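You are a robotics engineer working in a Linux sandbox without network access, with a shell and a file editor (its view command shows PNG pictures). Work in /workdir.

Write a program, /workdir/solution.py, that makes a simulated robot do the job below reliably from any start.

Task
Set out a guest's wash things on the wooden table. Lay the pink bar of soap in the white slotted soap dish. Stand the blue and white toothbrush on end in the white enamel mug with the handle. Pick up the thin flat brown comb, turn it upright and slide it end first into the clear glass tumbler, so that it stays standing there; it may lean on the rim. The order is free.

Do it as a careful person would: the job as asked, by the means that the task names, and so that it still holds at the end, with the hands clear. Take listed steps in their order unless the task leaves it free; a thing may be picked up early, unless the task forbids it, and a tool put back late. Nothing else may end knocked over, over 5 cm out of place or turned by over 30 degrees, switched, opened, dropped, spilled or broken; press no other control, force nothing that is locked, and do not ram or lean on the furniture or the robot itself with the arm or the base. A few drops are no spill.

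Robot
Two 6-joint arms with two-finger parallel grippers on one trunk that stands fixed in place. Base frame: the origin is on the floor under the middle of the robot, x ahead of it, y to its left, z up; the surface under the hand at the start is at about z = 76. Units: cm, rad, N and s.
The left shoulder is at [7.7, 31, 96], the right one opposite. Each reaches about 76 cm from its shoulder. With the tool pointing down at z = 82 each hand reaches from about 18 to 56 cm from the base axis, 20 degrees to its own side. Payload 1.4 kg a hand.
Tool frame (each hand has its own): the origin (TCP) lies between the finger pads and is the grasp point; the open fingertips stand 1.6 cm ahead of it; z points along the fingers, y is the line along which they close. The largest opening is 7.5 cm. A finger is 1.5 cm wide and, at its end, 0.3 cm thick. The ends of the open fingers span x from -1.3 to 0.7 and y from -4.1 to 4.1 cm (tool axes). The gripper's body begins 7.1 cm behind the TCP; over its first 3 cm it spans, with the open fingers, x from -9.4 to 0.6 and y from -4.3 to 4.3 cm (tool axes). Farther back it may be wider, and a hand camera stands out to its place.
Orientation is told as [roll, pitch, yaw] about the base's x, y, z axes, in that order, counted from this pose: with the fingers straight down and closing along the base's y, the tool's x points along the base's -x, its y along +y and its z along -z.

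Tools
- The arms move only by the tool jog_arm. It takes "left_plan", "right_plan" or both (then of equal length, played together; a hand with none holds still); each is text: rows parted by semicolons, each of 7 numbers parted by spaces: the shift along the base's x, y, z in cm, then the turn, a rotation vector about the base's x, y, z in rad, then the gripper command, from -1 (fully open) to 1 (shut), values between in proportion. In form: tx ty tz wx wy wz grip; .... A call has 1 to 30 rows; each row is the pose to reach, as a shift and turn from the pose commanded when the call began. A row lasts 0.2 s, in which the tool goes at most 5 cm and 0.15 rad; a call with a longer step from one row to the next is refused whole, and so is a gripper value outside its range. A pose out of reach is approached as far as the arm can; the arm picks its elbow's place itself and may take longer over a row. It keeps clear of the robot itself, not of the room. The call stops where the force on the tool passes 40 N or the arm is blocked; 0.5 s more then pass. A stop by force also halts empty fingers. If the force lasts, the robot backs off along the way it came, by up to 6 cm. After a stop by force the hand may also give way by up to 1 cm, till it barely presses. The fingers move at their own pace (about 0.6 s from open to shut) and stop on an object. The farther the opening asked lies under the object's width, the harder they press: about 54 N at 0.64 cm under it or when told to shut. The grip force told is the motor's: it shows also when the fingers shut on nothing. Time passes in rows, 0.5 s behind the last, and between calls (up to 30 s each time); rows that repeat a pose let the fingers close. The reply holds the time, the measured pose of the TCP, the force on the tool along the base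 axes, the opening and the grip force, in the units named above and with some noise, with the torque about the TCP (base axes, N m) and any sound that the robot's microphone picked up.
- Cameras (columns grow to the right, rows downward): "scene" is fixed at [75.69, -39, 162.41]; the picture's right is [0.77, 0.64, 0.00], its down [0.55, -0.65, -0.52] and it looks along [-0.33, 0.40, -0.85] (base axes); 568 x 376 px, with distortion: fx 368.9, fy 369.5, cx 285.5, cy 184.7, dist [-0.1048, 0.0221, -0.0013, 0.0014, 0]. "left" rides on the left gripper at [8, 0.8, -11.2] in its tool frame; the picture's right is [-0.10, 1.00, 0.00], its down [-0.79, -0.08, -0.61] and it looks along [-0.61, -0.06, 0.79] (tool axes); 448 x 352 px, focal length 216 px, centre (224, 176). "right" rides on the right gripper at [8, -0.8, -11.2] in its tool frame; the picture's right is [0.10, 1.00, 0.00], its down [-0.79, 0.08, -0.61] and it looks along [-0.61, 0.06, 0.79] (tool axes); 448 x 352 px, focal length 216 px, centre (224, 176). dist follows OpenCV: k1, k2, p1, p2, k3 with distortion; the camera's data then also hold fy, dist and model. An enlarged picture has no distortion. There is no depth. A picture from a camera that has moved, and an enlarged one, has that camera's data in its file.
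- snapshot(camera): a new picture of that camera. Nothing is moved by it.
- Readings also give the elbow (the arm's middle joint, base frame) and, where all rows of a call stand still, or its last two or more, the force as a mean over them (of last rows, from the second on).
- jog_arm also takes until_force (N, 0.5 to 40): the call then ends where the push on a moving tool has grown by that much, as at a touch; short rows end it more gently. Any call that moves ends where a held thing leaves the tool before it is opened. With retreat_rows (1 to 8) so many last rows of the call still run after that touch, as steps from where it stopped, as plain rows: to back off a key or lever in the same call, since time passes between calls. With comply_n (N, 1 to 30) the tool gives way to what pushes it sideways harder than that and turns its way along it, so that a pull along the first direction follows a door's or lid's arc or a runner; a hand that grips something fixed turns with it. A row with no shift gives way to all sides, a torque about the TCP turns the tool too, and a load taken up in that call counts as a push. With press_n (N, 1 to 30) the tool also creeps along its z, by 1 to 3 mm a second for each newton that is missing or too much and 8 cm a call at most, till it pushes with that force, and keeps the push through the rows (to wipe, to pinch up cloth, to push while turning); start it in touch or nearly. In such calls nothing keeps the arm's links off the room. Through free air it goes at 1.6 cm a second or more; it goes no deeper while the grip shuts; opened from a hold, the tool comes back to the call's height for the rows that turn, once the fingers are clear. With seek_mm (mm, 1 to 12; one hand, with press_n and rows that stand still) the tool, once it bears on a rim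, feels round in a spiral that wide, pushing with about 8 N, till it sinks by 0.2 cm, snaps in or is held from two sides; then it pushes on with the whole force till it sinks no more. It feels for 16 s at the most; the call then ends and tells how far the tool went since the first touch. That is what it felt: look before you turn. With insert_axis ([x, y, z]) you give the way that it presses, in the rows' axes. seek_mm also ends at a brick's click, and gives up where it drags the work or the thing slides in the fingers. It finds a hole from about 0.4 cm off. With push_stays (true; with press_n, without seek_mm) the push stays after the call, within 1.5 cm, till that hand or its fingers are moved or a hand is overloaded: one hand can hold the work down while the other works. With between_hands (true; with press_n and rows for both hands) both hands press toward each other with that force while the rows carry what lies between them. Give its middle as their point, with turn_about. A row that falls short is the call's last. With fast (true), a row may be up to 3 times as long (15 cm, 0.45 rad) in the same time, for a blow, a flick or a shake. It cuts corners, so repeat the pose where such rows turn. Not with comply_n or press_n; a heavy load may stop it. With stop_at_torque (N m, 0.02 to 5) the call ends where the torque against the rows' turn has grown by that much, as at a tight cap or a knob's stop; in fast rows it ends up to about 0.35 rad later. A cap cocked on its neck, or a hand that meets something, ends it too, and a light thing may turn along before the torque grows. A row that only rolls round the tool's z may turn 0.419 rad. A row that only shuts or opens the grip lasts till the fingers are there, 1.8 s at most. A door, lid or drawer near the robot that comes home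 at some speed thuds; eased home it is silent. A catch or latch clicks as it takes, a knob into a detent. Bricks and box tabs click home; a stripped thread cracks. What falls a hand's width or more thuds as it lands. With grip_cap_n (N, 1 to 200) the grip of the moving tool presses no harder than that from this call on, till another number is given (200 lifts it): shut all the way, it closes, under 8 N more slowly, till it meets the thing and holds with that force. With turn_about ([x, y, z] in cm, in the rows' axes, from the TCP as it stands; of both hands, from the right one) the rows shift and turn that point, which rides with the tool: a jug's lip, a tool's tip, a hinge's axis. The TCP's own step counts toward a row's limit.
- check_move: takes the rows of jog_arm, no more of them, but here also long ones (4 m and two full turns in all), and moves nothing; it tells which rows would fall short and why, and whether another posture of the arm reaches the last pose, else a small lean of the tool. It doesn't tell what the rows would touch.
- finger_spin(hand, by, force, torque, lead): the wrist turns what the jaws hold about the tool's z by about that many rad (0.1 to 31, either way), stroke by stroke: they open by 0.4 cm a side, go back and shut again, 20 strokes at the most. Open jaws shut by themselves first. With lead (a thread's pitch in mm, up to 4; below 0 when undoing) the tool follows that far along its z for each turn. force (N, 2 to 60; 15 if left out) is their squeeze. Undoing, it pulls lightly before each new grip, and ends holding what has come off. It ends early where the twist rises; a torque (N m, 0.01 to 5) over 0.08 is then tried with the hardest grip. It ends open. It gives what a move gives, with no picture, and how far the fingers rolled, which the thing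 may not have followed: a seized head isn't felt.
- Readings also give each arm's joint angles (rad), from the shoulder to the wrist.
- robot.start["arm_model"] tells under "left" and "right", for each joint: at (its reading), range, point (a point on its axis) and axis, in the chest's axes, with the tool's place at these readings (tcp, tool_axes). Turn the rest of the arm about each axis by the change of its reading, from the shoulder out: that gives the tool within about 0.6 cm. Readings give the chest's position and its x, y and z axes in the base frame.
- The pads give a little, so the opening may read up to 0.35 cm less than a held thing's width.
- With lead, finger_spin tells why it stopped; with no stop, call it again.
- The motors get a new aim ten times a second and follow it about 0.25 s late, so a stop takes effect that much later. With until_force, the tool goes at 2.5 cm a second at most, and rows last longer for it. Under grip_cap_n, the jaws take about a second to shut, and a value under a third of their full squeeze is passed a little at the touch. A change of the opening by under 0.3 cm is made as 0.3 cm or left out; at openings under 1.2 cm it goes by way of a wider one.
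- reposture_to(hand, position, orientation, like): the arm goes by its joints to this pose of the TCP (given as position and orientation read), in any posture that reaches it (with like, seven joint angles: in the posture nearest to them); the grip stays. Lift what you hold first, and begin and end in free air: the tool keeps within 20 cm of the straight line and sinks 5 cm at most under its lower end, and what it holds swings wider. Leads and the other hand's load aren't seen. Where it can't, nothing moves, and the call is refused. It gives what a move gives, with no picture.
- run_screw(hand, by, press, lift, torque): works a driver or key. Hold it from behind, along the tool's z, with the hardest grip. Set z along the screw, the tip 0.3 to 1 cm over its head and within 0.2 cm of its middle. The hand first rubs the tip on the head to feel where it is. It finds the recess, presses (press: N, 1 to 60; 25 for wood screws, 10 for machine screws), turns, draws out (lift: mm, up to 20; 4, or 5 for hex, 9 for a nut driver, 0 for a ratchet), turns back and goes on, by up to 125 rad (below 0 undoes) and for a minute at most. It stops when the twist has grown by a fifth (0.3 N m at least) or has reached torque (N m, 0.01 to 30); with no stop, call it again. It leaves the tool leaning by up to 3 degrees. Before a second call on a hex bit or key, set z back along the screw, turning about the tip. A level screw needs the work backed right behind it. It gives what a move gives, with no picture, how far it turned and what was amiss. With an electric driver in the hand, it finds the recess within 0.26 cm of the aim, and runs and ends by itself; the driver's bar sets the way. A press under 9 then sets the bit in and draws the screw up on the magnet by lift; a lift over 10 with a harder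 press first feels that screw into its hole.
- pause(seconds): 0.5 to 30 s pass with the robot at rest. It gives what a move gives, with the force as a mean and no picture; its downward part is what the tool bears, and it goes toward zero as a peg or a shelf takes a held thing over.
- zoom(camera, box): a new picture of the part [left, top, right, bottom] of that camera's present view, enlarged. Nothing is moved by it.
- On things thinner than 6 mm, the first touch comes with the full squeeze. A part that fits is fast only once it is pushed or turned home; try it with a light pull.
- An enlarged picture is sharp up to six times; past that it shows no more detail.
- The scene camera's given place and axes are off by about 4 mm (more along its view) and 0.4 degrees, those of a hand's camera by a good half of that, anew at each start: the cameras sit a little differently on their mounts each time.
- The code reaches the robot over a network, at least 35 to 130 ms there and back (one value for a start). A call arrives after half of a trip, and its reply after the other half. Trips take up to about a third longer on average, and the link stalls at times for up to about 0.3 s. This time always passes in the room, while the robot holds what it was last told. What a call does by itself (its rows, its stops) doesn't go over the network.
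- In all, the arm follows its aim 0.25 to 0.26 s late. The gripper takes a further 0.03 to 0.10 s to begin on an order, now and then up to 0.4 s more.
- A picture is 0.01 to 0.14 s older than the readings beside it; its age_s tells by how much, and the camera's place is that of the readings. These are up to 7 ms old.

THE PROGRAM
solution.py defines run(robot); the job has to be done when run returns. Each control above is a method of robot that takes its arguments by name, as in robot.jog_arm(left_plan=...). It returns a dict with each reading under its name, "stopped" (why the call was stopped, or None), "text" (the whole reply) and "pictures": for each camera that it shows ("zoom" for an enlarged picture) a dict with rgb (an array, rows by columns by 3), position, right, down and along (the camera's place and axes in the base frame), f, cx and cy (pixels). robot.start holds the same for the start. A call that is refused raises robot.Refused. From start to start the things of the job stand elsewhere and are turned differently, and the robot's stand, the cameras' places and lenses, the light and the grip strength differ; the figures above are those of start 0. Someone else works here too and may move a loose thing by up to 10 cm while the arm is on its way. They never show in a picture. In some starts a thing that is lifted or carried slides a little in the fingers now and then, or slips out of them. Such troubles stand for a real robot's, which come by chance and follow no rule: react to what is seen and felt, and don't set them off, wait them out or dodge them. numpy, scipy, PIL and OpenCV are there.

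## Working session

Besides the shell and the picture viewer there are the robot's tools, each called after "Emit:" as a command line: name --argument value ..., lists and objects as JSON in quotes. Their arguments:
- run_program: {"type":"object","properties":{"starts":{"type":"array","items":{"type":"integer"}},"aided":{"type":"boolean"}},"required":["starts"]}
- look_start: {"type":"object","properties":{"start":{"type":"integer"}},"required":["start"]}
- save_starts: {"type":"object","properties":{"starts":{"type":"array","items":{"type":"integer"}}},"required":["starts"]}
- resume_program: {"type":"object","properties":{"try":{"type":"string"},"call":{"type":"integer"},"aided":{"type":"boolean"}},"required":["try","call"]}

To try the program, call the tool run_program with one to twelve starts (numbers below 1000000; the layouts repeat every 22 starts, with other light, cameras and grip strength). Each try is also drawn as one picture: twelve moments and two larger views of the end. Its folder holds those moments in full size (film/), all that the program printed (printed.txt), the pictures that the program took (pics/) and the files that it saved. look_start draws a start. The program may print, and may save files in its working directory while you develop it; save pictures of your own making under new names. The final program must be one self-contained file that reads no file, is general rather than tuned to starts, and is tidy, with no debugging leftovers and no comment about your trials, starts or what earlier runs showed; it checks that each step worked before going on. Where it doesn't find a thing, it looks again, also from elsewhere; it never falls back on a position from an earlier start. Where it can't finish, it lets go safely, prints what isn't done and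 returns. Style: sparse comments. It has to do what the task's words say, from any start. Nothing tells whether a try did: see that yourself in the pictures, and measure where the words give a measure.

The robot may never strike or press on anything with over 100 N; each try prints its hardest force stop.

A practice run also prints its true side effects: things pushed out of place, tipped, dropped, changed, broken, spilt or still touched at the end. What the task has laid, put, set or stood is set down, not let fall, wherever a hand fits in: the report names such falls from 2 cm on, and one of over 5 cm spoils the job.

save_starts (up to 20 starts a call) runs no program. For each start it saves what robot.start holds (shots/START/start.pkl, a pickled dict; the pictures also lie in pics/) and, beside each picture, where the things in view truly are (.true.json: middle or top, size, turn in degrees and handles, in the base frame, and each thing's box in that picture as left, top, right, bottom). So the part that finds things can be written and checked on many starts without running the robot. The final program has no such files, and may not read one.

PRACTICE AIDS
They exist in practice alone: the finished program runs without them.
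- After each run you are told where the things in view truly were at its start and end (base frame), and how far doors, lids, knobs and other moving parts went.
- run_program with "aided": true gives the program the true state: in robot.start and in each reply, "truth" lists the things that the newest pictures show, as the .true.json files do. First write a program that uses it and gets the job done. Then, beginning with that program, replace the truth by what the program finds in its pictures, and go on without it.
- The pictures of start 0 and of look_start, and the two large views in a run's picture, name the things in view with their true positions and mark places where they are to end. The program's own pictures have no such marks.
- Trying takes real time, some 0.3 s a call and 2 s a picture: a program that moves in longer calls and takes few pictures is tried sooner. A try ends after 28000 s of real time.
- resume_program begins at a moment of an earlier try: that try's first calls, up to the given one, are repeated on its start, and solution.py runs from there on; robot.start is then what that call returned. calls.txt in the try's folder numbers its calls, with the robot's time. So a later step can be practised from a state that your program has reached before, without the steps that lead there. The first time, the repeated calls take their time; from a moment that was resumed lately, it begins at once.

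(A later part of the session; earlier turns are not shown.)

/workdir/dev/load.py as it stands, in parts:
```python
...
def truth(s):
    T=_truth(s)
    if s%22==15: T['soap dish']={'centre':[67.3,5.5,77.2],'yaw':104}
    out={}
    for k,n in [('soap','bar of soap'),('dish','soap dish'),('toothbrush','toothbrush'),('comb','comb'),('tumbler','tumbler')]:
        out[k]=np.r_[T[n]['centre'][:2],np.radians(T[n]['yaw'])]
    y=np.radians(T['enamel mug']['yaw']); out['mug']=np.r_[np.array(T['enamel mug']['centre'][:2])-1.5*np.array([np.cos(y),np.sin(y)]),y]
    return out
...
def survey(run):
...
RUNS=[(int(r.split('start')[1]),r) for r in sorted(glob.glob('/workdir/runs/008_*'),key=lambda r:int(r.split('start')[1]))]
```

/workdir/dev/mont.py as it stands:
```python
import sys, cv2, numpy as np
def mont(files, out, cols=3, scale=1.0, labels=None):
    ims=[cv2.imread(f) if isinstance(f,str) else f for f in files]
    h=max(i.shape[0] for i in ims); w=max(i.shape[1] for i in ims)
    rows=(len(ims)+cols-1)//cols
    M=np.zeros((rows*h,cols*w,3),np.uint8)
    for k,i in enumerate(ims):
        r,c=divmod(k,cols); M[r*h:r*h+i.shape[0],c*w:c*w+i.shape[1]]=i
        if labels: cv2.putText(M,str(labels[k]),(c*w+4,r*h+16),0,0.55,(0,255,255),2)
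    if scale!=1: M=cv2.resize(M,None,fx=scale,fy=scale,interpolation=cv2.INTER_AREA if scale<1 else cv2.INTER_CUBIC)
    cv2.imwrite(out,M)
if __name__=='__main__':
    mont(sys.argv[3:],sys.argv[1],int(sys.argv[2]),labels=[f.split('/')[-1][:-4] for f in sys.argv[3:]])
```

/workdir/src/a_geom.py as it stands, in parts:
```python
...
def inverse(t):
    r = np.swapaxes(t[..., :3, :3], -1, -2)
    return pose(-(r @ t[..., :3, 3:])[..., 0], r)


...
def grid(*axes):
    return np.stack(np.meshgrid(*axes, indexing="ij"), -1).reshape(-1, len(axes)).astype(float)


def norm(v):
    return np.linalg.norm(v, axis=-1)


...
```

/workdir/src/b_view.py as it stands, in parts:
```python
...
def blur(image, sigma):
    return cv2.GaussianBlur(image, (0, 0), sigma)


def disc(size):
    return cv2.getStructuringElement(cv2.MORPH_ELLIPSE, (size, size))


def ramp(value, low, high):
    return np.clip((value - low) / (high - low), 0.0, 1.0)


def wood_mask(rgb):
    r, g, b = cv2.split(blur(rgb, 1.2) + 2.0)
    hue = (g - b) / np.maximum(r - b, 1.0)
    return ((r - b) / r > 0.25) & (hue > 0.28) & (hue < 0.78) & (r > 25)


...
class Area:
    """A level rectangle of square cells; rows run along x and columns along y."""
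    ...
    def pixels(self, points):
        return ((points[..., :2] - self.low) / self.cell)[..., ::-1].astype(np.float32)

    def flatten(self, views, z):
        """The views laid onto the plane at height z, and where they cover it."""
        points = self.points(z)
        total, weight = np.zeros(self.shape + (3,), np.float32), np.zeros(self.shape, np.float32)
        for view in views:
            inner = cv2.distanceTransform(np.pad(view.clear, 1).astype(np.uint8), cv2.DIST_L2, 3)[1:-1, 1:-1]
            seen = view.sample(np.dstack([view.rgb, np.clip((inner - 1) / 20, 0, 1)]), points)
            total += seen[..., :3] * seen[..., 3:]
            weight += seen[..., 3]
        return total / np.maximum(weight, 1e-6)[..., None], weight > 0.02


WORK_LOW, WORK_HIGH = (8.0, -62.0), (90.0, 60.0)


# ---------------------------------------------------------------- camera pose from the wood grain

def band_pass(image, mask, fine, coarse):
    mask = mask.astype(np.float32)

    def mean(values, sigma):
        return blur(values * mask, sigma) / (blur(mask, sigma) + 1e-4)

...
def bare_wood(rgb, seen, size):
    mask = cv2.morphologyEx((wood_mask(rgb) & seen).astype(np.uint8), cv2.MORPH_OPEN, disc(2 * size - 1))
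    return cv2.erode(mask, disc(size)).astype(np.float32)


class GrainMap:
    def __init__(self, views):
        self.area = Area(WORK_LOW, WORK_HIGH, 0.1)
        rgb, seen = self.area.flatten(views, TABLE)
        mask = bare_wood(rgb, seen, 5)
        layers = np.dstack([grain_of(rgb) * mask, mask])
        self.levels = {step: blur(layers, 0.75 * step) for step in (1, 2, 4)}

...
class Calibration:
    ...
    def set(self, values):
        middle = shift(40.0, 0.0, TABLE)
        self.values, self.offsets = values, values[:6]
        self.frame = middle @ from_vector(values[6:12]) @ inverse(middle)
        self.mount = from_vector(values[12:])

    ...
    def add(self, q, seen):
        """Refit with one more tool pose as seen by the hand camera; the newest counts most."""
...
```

View /workdir/dev/m1.png

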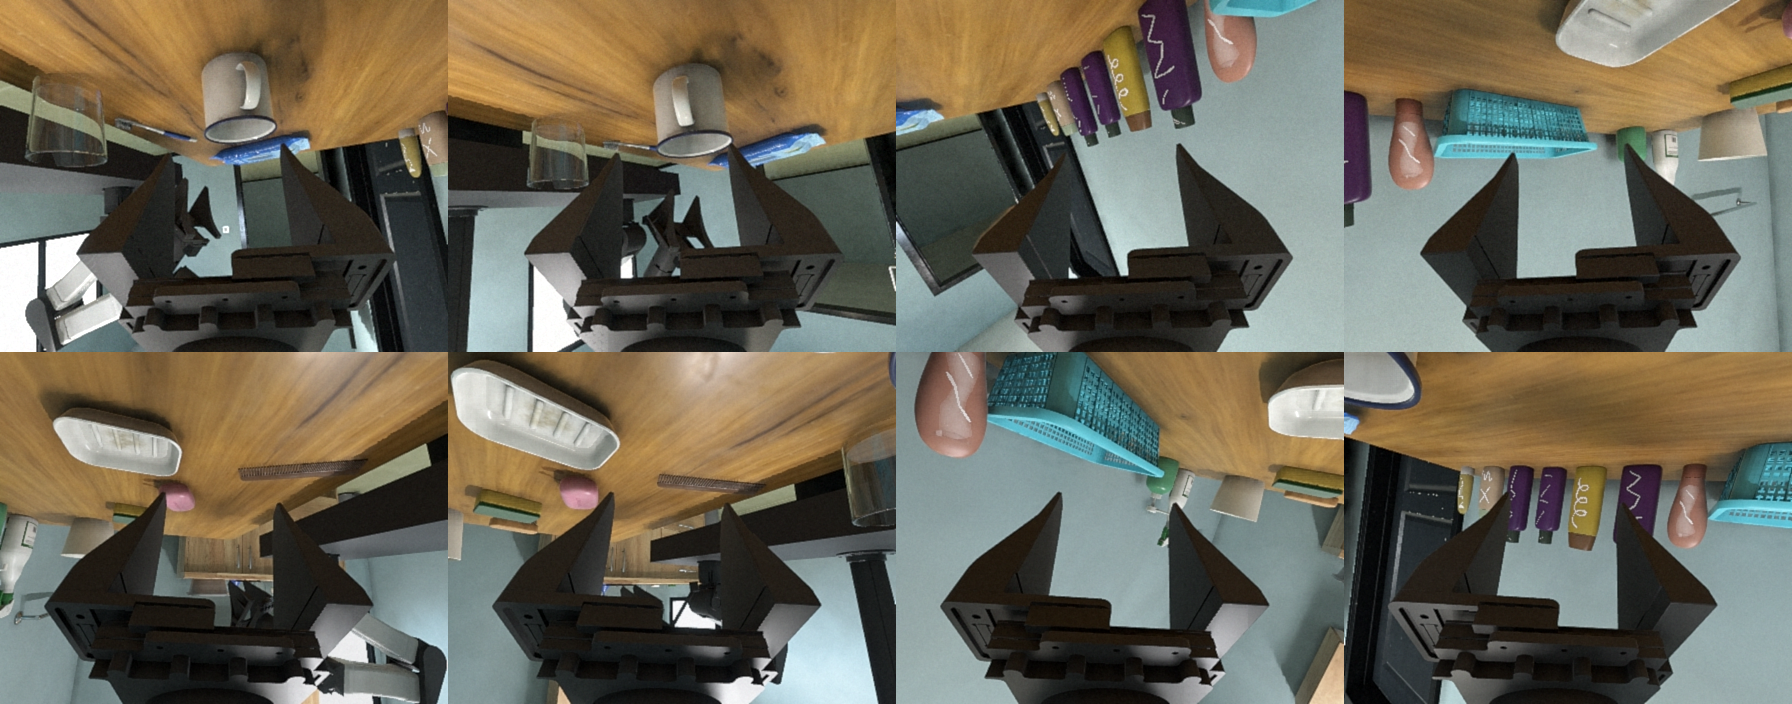

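```bash
cd /workdir; python3 - <<'E'
s=open('src/b_view.py').read()
a=s.index("    def flatten(self"); b=s.index("WORK_LOW, WORK_HIGH")
s=s[:a]+'''    def flatten(self, views, z):
        """The views laid onto the plane at height z, and how sharply (0 to 1) they show each cell."""
        total, weight, sharp = np.zeros(self.shape + (3,), np.float32), *np.zeros((2,) + self.shape, np.float32)
        row, column = np.indices(self.shape, np.float32)
        for view in views:
            plane = inverse(view.camera)[:3] @ [[0, self.cell, self.low[0]], [self.cell, 0, self.low[1]],
                                                [0, 0, z], [0, 0, 1]]
            lens = np.array([[view.focal[0], 0, view.centre[0]], [0, view.focal[1], view.centre[1]], [0, 0, 1]])
            inner = cv2.distanceTransform(np.pad(view.clear, 1).astype(np.uint8), cv2.DIST_L2, 3)[1:-1, 1:-1]
            seen = cv2.warpPerspective(np.dstack([view.rgb, ramp(inner, 1, 20)]), lens @ plane, self.shape[::-1],
                                       flags=cv2.INTER_LINEAR | cv2.WARP_INVERSE_MAP)
            a, b, c = plane[2].astype(np.float32)
            depth = a * column + b * row + c
            cover = seen[..., 3] * (depth > 2)
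            detail = float(view.focal[0] * max(view.camera[2, 3] - z, 0)) / np.maximum(depth, 2) ** 2
            total += seen[..., :3] * cover[..., None]
            weight += cover
            sharp = np.maximum(sharp, ramp(detail, 1.5, 5.5) * (cover > 0.02))
        return total / np.maximum(weight, 1e-6)[..., None], sharp


'''+s[b:]
s=s.replace("mask = bare_wood(rgb, seen, 5)","mask = bare_wood(rgb, seen > 0, 5)")
open('src/b_view.py','w').write(s)
E
cat > src/c_find.py <<'E'

# ---------------------------------------------------------------- finding things

SOAP = np.array([8.7, 5.7, 3.0])
DISH = np.array([12.5, 9.0, 2.4])
COMB = np.array([17.5, 4.0, 0.4])
BRUSH_LENGTH, BRUSH_AXIS = 19.0, 0.5
DISH_RIBS = 1.0
WOOD = np.float32([1.0, 0.735, 0.42])


class Look:
    """Views from one camera at one moment, with the gains that give the wood its usual colour."""

    def __init__(self, views, gains=None):
        self.views, self.gains = views, gains
        if gains is None:
            wood = np.concatenate([v.rgb[wood_mask(v.rgb) & (v.clear > 0)][::7] for v in views])
            colour = np.median(wood, 0) if len(wood) > 300 else 125 * WOOD
            self.gains = np.clip(WOOD * colour[0] / colour, 0.9, 1.1) / colour[0]


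class Cues(dict):
    """Soft colour classes, edges and thin dark lines of a picture, each made when first asked for."""

    def __init__(self, rgb):
        super().__init__()
        self.rgb = blur(rgb, 0.8) + 0.02

    def __missing__(self, name):
        r, g, b = cv2.split(self.rgb)
        warmth, hue = (r - b) / r, (g - b) / np.maximum(r - b, 0.02)
        if name == "pink":
            value = ramp((b - g) / r, -0.1, -0.02) * ramp((r - g) / r, 0.1, 0.18) * ramp(g / r, 0.42, 0.52)
        elif name == "white":
            value = ramp(warmth, 0.3, 0.17) * ramp(g, 0.45, 0.7) * ramp(abs(g - r) / r, 0.22, 0.12)
        elif name == "blue":
            value = ramp((b - r) / b, 0.05, 0.28) * ramp((b - g) / b, 0.05, 0.18) * ramp(b, 0.12, 0.25)
        elif name == "brown":
            value = ramp(warmth, 0.53, 0.42) * ramp(warmth, 0.06, 0.16) * ramp(r, 1.15, 0.9) * ramp(hue, 0.85, 0.65)
        elif name == "wood":
            value = ramp(warmth + 0.25 * ramp(r, 0.8, 1.2), 0.38, 0.52) * ramp(abs(hue - 0.55), 0.3, 0.2)
        else:
            kind, part = name.rsplit(" ", 1)
            a, c, floor = self.slopes(kind, r, g, b)
            size = np.hypot(a, c) + floor
            self[kind + " 0"], self[kind + " 1"] = a / size, c / size
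            return self[name]
        self[name] = value
        return value

    @staticmethod
    def slopes(kind, r, g, b):
        if kind == "line":
            level = blur(np.log(r + g), 0.8)
            xx, yy, xy = (cv2.Sobel(level, -1, *order, scale=0.25) for order in ((0, 2), (2, 0), (1, 1)))
            return xx - yy, 2 * xy, 0.012
        level = {"pale edge": lambda: -np.log(b), "dull edge": lambda: np.log(np.maximum(r - b, 0) + 0.08),
                 "pink edge": lambda: (2 * g - r - b) / r}[kind]()
        return *(cv2.Sobel(blur(level, 0.8), -1, *order, scale=0.125) for order in ((0, 1), (1, 0))), 0.03


def outline(length, width, corner, count=72):
    """Evenly spread points on a rounded rectangle, and their outward normals."""
    angles = np.concatenate([np.linspace(k, k + 1, 12) for k in range(4)] + [[4]]) * np.pi / 2
    signs = np.repeat([(1, 1), (-1, 1), (-1, -1), (1, -1), (1, 1)], [12, 12, 12, 12, 1], 0)
    dense = signs * [length / 2 - corner, width / 2 - corner] + corner * np.c_[np.cos(angles), np.sin(angles)]
    way = np.r_[0, np.cumsum(norm(np.diff(dense, axis=0)))]
    at = (np.arange(count) + 0.5) * way[-1] / count
    angles = np.interp(at, way, angles)
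    return np.c_[np.interp(at, way, dense[:, 0]), np.interp(at, way, dense[:, 1])], np.c_[np.cos(angles), np.sin(angles)]


def patch(x0, x1, half_width):
    return grid(np.linspace(x0, x1, int((x1 - x0) / 0.45) + 2), np.linspace(-half_width, half_width, int(half_width / 0.3) + 2))


def circle(radius):
    return outline(2 * radius, 2 * radius, radius)


class Pattern:
    """What a thing looks like in the plane at its height: colour regions, and an edge or line round it."""

    def __init__(self, height, period, least, regions, contour=None):
        self.z, self.period, self.least = TABLE + height, period, least
        self.regions, self.contour = regions, contour

    def cue_names(self):
        names = {region[0] for region in self.regions}
        return names | ({self.contour[0] + " 0", self.contour[0] + " 1"} if self.contour else set())

    def probes(self, yaw, with_contour=True):
        """(cue, points, weights) for the thing turned by yaw."""
        spin = np.array([[np.cos(yaw), np.sin(yaw)], [-np.sin(yaw), np.cos(yaw)]])
        out = [(cue, points @ spin, np.full(len(points), weight / len(points))) for cue, points, weight in self.regions]
        if self.contour and with_contour:
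            kind, (points, normals), weight = self.contour
            angle = (np.arctan2(normals[:, 1], normals[:, 0]) + yaw) * (2 if kind == "line" else 1)
            out += [(f"{kind} {i}", points @ spin, part(angle) * weight / len(points))
                    for i, part in enumerate((np.cos, np.sin))]
        return out


def brush_pattern():
    beside = np.r_[patch(-9, 9, 0) + [0, 1.5], patch(-9, 9, 0) - [0, 1.5]]
    return Pattern(0.6, 2 * np.pi, 0.5, [
        ("blue", patch(-6.8, -0.4, 0.35), 0.6), ("white", np.r_[patch(-9.1, -7.6, 0.2), patch(0.5, 9, 0.1)], 0.4),
        ("blue", np.r_[beside, patch(-9.5, -7.6, 0.2), patch(0.5, 4, 0.1)], -0.8), ("white", beside, -0.3)])


PATTERNS = {
    "soap": Pattern(1.6, np.pi, 0.5, [("pink", patch(-3.5, 3.5, 2.1), 0.8), ("pink", outline(11.5, 8.5, 3.5)[0], -0.8)],
                    ("pink edge", outline(8.8, 5.8, 2.0), 0.3)),
    "dish": Pattern(DISH[2], np.pi, 0.55, [("white", patch(-5, 5, 3.3), 0.5), ("white", outline(15.5, 12, 4)[0], -0.5)],
                    ("pale edge", outline(12.5, 9.0, 2.4), 0.7)),
    "toothbrush": brush_pattern(),
    "comb": Pattern(0.3, np.pi, 0.45, [("brown", patch(-8.2, 8.2, 1.5), 0.5), ("brown", outline(19.3, 5.8, 1)[0], -0.5)],
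                    ("dull edge", outline(17.5, 3.9, 0.4), 0.7)),
    "mug": Pattern(7.9, 0, 0.5, [("white", np.r_[circle(3.6)[0], circle(3.0)[0]], 0.2), ("wood", circle(3.2)[0], -0.6),
                                 ("blue", circle(4.15)[0], 0.3)], ("line", circle(4.15), 0.9)),
    "tumbler": Pattern(9.1, 0, 0.36, [("white", circle(3.2)[0], -0.6), ("blue", circle(3.8)[0], -0.3)],
                       ("line", circle(3.8), 1.0)),
}


def evidence(pattern, looks, area):
    """The pattern's cues in its plane, averaged over the looks."""
    maps, total = dict.fromkeys(pattern.cue_names(), 0.0), 0.0
    for look in looks:
        rgb, sharp = area.flatten(look.views, pattern.z)
        cues, weight = Cues(rgb * look.gains), cv2.erode(sharp, disc(5))
        maps = {name: value + cues[name] * weight for name, value in maps.items()}
        total = total + weight
    return {name: value / np.maximum(total, 0.5) for name, value in maps.items()}, total


def candidates(pattern, maps, area, count):
    """The best places (x, y, yaw) of a search over the whole area."""
    step = 3 if pattern.period else 1
    cell, yaws = area.cell * step, np.arange(0, pattern.period or 0.1, 0.105)
    small = {name: blur(value, 0.4 * step)[::step, ::step].copy() for name, value in maps.items()}
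    half, scores = int((11.0 if pattern.period else 5.0) / cell), []
    for yaw in yaws:
        kernels = {}
        for cue, points, weights in pattern.probes(yaw, step == 1):
            index = np.round(points / cell).astype(int) + half
            np.add.at(kernels.setdefault(cue, np.zeros((2 * half + 1,) * 2, np.float32)), tuple(index.T), weights)
        scores.append(sum(cv2.filter2D(small[cue], -1, k, borderType=cv2.BORDER_CONSTANT) for cue, k in kernels.items()))
    best, which, out = np.max(scores, 0), np.argmax(scores, 0), []
    for _ in range(count):
        row, column = np.unravel_index(np.argmax(best), best.shape)
        out.append(np.r_[area.low + cell * np.array([row, column]), yaws[which[row, column]]])
        cv2.circle(best, (int(column), int(row)), int(1.5 / cell), -9.0, -1)
    return out


def polish(pattern, maps, area, place):
    """Climb to the best score near a place."""
    for size in (0.25, 0.25, 0.1, 0.04):
        steps = grid(*[np.arange(-4, 5) * size] * 2)
        yaws = place[2] + (np.arange(-4, 5) * size / 7 if pattern.period else np.zeros(1))
        scores = np.array([sum(cv2.remap(maps[cue], area.pixels(points + (place[:2] + steps)[:, None]), None,
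                                         cv2.INTER_LINEAR) @ weights for cue, points, weights in pattern.probes(yaw))
                           for yaw in yaws]) - 0.005 * norm(steps)
        i, j = np.unravel_index(np.argmax(scores), scores.shape)
        place = np.r_[place[:2] + steps[j], yaws[i]]
    return float(scores[i, j]), place


def search(name, looks, near=None, radius=20.0):
    """Score and place (x, y, yaw) of the best match for a thing that lies or stands on the table."""
    pattern = PATTERNS[name]
    area = Area(WORK_LOW, WORK_HIGH, 0.15) if near is None else Area(near[:2] - radius, near[:2] + radius, 0.15)
    maps = evidence(pattern, looks, area)[0]
    return max((polish(pattern, maps, area, place) for place in candidates(pattern, maps, area, 4)),
               key=lambda found: found[0])

E
cat > dev/t6.py <<'E'
exec(open('/workdir/dev/load.py').read())
def second(name,looks,place):
    p=PATTERNS[name]; area=Area(WORK_LOW,WORK_HIGH,0.15); maps=evidence(p,looks,area)[0]
    r=[polish(p,maps,area,c) for c in candidates(p,maps,area,14)]
    good=[x for x in r if norm(x[1][:2]-place[:2])<2.5]; bad=[x for x in r if norm(x[1][:2]-place[:2])>(2.5 if p.period==0 else 8)]
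    return max(good,key=lambda x:x[0]) if good else (0,place*np.nan), max(bad,key=lambda x:x[0]) if bad else (0,place*0)
names=sys.argv[1:] or list(PATTERNS)
for s,run in RUNS:
    if s==11: continue
    tiles,hands,cal=survey(run); T=truth(s)
    sc=[Look(tiles)]; hl=[Look([v]) for v in hands]
    for n in names:
        o='%2d %-7s'%(s,n[:7]); t0=time.time()
        for lk in (sc,hl):
            g,b=second(n,lk,T[n]); e=g[1]-T[n]; per=PATTERNS[n].period or 1e-9
            o+=' | %.2f d=%5.2f %5.2f %5.1f  other %.2f (%3.0f,%3.0f)'%(g[0],e[0],e[1],np.degrees((e[2]+per/2)%per-per/2),b[0],*b[1][:2])
        print(o,'%.1f'%(time.time()-t0))
E
python3 dev/t6.py | sort -k2,2 -s
```

```text
 1 comb    | 0.99 d= 0.60 -0.01  -0.5  other 0.62 ( 13,-19) | 0.95 d= 0.45 -0.10  -0.3  other 0.52 ( 13, 15) 1.3
 3 comb    | 0.98 d=-0.60 -0.20   0.4  other 0.50 ( 13,-23) | 0.93 d=-0.60 -0.35   0.4  other 0.51 ( 11, 16) 1.3
 6 comb    | 1.04 d=-0.10  0.85  -0.0  other 0.72 ( 12,-33) | 1.03 d=-0.15  0.90   0.3  other 0.53 ( 12,-15) 1.3
 8 comb    | 0.98 d=-1.60  0.64  -0.0  other 0.47 ( 28, -6) | 0.90 d=-1.74  0.41  -0.4  other 0.63 ( 11, 20) 1.3
 9 comb    | 1.09 d= 0.65  0.30   1.1  other 0.43 ( 14,-18) | 1.02 d= 0.55  0.10   0.7  other 0.57 ( 13,-18) 1.3
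10 comb    | 0.96 d= 0.20 -0.20   0.4  other 0.56 ( 12,-34) | 1.02 d=-0.05 -0.10  -1.0  other 0.49 ( 12, 18) 1.2
12 comb    | 1.09 d= 0.06  0.20  -0.3  other 0.58 ( 13,-10) | 1.02 d=-0.00  0.10  -0.3  other 0.49 ( 12,-18) 1.4
15 comb    | 0.95 d= 0.31  0.05  -1.1  other 0.44 ( 51, -5) | 0.98 d=-0.00  0.05  -0.1  other 0.47 ( 26, 51) 1.3
16 comb    | 0.89 d=-0.39  0.10  -0.5  other 0.57 ( 11, 36) | 0.88 d=-0.50  0.10  -1.0  other 0.46 ( 11, 16) 1.4
17 comb    | 1.08 d= 0.25 -0.20  -0.6  other 0.56 ( 40,-14) | 1.02 d= 0.20 -0.35  -0.6  other 0.00 (  0,  0) 1.3
19 comb    | 1.08 d= 0.26  0.45  -0.3  other 0.71 ( 13, 34) | 1.01 d= 0.20  0.30  -0.3  other 0.52 ( 12,-17) 1.3
 1 dish    | 1.13 d= 0.25  0.05   0.5  other 0.48 ( 18,-57) | 1.12 d= 0.10  0.05   0.5  other 0.44 ( 18,-55) 1.3
 3 dish    | 1.15 d=-0.65 -0.10   0.5  other 0.76 ( 63,-29) | 1.12 d=-0.71 -0.21   0.4  other 0.63 ( 60, 54) 1.4
 6 dish    | 1.13 d= 0.05  0.60  -0.1  other 0.71 ( 72,-20) | 1.13 d= 0.00  0.80  -0.1  other 0.54 ( 81,-21) 1.4
 8 dish    | 1.14 d=-1.85  0.45  -0.3  other 0.79 ( 54, -8) | 1.13 d=-1.85  0.25  -0.4  other 0.65 ( 60, 54) 1.4
 9 dish    | 1.14 d= 0.60  0.55   0.7  other 0.76 ( 50,-15) | 1.13 d= 0.50  0.34   1.0  other 0.52 ( 62, 58) 1.3
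10 dish    | 1.13 d=-0.20 -0.10   0.2  other 0.56 ( 61, 54) | 1.13 d=-0.35 -0.00   0.2  other 0.64 ( 61, 54) 1.4
12 dish    | 1.15 d= 0.11  0.20  -0.3  other 0.73 ( 58,-25) | 1.13 d= 0.05  0.10  -0.3  other 0.53 ( 62,-23) 1.4
15 dish    | 1.12 d= 0.10  0.15  -0.0  other 0.00 (  0,  0) | 1.11 d=-0.05  0.15   0.1  other 0.49 ( 62,-14) 1.5
16 dish    | 1.12 d=-0.06  0.15   0.4  other 0.50 ( 49,-21) | 1.12 d=-0.15  0.10   0.5  other 0.00 (  0,  0) 1.4
17 dish    | 1.15 d= 0.05 -0.35  -0.9  other 0.82 ( 53,-11) | 1.10 d= 0.00 -0.50  -0.9  other 0.49 ( 22,-55) 1.3
19 dish    | 1.15 d=-0.15  0.35  -0.0  other 0.73 ( 64,-19) | 1.11 d=-0.20  0.25  -0.7  other 0.49 ( 65,-15) 1.4
 1 mug     | 0.00 d=  nan   nan   nan  other 0.61 ( 45,-44) | 0.51 d= 0.34  0.13   0.0  other 0.50 ( 39,-44) 0.6
 3 mug     | 0.41 d=-0.33 -0.16  -0.0  other 0.55 ( 60,-19) | 0.54 d=-0.54 -0.16  -0.0  other 0.45 ( 38,-49) 0.6
 6 mug     | 0.43 d= 0.52  0.22  -0.0  other 0.52 ( 66,  1) | 0.00 d=  nan   nan   nan  other 0.64 ( 38,-44) 0.6
 8 mug     | 0.66 d=-1.81  0.55   0.0  other 0.54 ( 48,  7) | 0.50 d=-1.75  0.48   0.0  other 0.41 ( 33,-48) 0.5
 9 mug     | 0.56 d= 0.83  0.68   0.0  other 0.56 ( 51,  2) | 0.53 d= 0.76  0.47   0.0  other 0.50 ( 40,-43) 0.5
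10 mug     | 0.00 d=  nan   nan   nan  other 0.58 ( 37,-56) | 0.70 d=-0.25  0.50  -0.0  other 0.41 ( 35,-48) 0.5
12 mug     | 0.00 d=  nan   nan   nan  other 0.63 ( 43,-46) | 0.36 d= 0.10 -0.36  -0.0  other 0.53 ( 39,-45) 0.6
15 mug     | 0.00 d=  nan   nan   nan  other 0.56 ( 59,-45) | 0.43 d= 0.35  0.48   0.0  other 0.48 ( 44,-45) 0.6
16 mug     | 0.00 d=  nan   nan   nan  other 0.52 ( 38,-49) | 0.38 d= 0.35 -0.27  -0.0  other 0.43 ( 32,-51) 0.5
17 mug     | 0.49 d= 0.37 -0.40   0.0  other 0.56 ( 66, 13) | 0.44 d= 0.22 -0.15   0.0  other 0.55 ( 43,-45) 0.6
19 mug     | 0.55 d=-0.04 -0.11   0.0  other 0.58 ( 53, -4) | 0.51 d=-0.21  0.01   0.0  other 0.57 ( 38,-45) 0.5
 1 soap    | 1.01 d= 0.40 -0.10   1.8  other 0.54 ( 85,-36) | 0.94 d= 0.40 -0.15   1.6  other 0.84 ( 86,-31) 1.1
 3 soap    | 1.02 d=-0.60 -0.20   0.3  other 0.83 ( 84,-24) | 1.00 d=-0.60 -0.25  -1.3  other 0.80 ( 80,-37) 1.1
 6 soap    | 0.90 d=-0.19  1.25 -20.8  other 0.00 (  0,  0) | 0.89 d= 0.20  1.05  10.1  other 0.77 ( 86,-31) 1.1
 8 soap    | 0.99 d=-1.56 -0.05   3.1  other 0.70 ( 87,-33) | 0.97 d=-1.60  0.45  -1.5  other 0.76 ( 79,-36) 1.1
 9 soap    | 0.98 d= 0.35 -0.25   2.0  other 0.64 ( 81,-51) | 0.94 d= 0.45  0.20  -1.9  other 0.77 ( 82,-30) 1.1
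10 soap    | 0.98 d=-0.40 -0.05  -1.8  other 0.58 ( 80,-15) | 0.94 d=-0.35 -0.20  -0.2  other 0.79 ( 81,-36) 1.2
12 soap    | 1.01 d= 0.10  0.15  -2.0  other 0.64 ( 86,-18) | 0.96 d= 0.15  0.25   1.3  other 0.54 ( 86,-31) 1.1
15 soap    | 0.99 d=-0.05  0.20   1.4  other 0.00 (  0,  0) | 0.99 d=-0.00  0.25  -1.4  other 0.00 (  0,  0) 1.2
16 soap    | 0.99 d=-0.35  0.10  -0.2  other 0.72 ( 81,-19) | 0.96 d=-0.29  0.15   0.1  other 0.77 ( 81,-36) 1.2
17 soap    | 0.99 d= 0.15 -0.45  -2.3  other 0.43 ( 88,-40) | 0.98 d= 0.20 -0.35  -0.8  other 0.59 ( 88,-40) 1.1
19 soap    | 1.02 d= 0.15  0.10   0.4  other 0.57 ( 86,-13) | 0.98 d= 0.30  0.15  -0.5  other 0.83 ( 85,-31) 1.1
 1 toothbr | 0.99 d= 0.81  0.10  -0.3  other 0.42 ( 30,-58) | 1.00 d= 0.69  0.15   0.2  other 0.42 ( 30,-54) 1.7
 3 toothbr | 1.00 d=-0.55 -0.35  -0.5  other 0.45 ( 22,-54) | 0.99 d=-0.65 -0.60   1.0  other 0.46 ( 89, 23) 1.7
 6 toothbr | 1.00 d=-0.20  0.50  -1.0  other 0.51 ( 41,-52) | 0.99 d= 0.01  0.11  -0.7  other 0.41 ( 55,-42) 1.8
 8 toothbr | 0.99 d=-1.94 -0.10   0.5  other 0.42 ( 90,-15) | 0.98 d=-1.95  0.35  -0.8  other 0.42 ( 49,-49) 1.8
 9 toothbr | 1.00 d= 0.90  0.35   1.1  other 0.42 ( 51,-45) | 0.99 d= 1.05  0.46   0.5  other 0.41 ( 25,-48) 1.8
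10 toothbr | 0.95 d= 0.00  0.11  -1.1  other 0.53 ( 50,-47) | 0.82 d= 0.30  0.14  -0.9  other 0.42 ( 51,-49) 1.8
12 toothbr | 1.00 d= 0.15 -0.25  -0.1  other 0.43 ( 28,-49) | 0.98 d= 0.09 -0.11   0.2  other 0.40 ( 30,-47) 1.8
15 toothbr | 1.00 d= 0.25  0.20  -1.4  other 0.44 ( 70,-43) | 0.99 d= 0.14 -0.09  -0.6  other 0.40 ( 44,-49) 1.8
16 toothbr | 0.99 d=-0.51 -0.50  -1.3  other 0.44 ( 50,-50) | 0.93 d=-0.30 -0.36   1.9  other 0.42 ( 36,-57) 1.8
17 toothbr | 0.91 d=-0.10 -0.11  -2.2  other 0.42 ( 34,-49) | 0.96 d= 0.10 -0.21  -1.2  other 0.42 ( 35,-55) 1.7
19 toothbr | 1.00 d=-0.56  0.15  -0.7  other 0.50 ( 40,-60) | 0.96 d=-0.40  0.30  -1.5  other 0.42 ( 48,-57) 1.8
 1 tumbler | 0.87 d= 0.61  0.30   0.0  other 0.37 ( 37, 22) | 0.66 d= 0.55  0.19   0.0  other 0.23 ( 79, 22) 0.5
 3 tumbler | 0.66 d=-0.59 -0.31  -0.0  other 0.37 ( 80,-28) | 0.55 d=-0.65 -0.35  -0.0  other 0.21 ( 34, 45) 0.5
 6 tumbler | 0.64 d= 0.01  0.61  -0.0  other 0.35 ( 71,-27) | 0.36 d= 0.05  0.61  -0.0  other 0.24 ( 46, 39) 0.5
 8 tumbler | 0.59 d=-1.66  0.41   0.0  other 0.41 ( 74, 50) | 0.56 d=-1.70  0.36   0.0  other 0.23 ( 68,-15) 0.4
 9 tumbler | 0.73 d= 0.81  0.20   0.0  other 0.32 ( 52, 35) | 0.71 d= 0.75  0.16   0.0  other 0.23 ( 70,-31) 0.5
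10 tumbler | 0.84 d=-0.11 -0.14   0.0  other 0.33 ( 82, 35) | 0.66 d=-0.19 -0.06   0.0  other 0.21 ( 46, 30) 0.5
12 tumbler | 0.66 d= 0.09  0.04  -0.0  other 0.30 ( 20, 18) | 0.70 d= 0.11  0.00  -0.0  other 0.27 ( 45, 38) 0.5
15 tumbler | 0.45 d= 0.14  0.09   0.0  other 0.40 ( 65,-10) | 0.44 d= 0.05 -0.04   0.0  other 0.20 ( 56, 38) 0.5
16 tumbler | 0.34 d=-0.16 -0.04   0.0  other 0.35 ( 55,-13) | 0.36 d=-0.24 -0.16   0.0  other 0.25 ( 42, 46) 0.5
17 tumbler | 0.57 d= 0.11 -0.25  -0.0  other 0.40 ( 24, 36) | 0.57 d= 0.09 -0.31  -0.0  other 0.18 ( 78,-27) 0.5
19 tumbler | 0.69 d=-0.10  0.56   0.0  other 0.30 ( 78, 24) | 0.60 d=-0.01  0.45   0.0  other 0.25 ( 46, 38) 0.5
```

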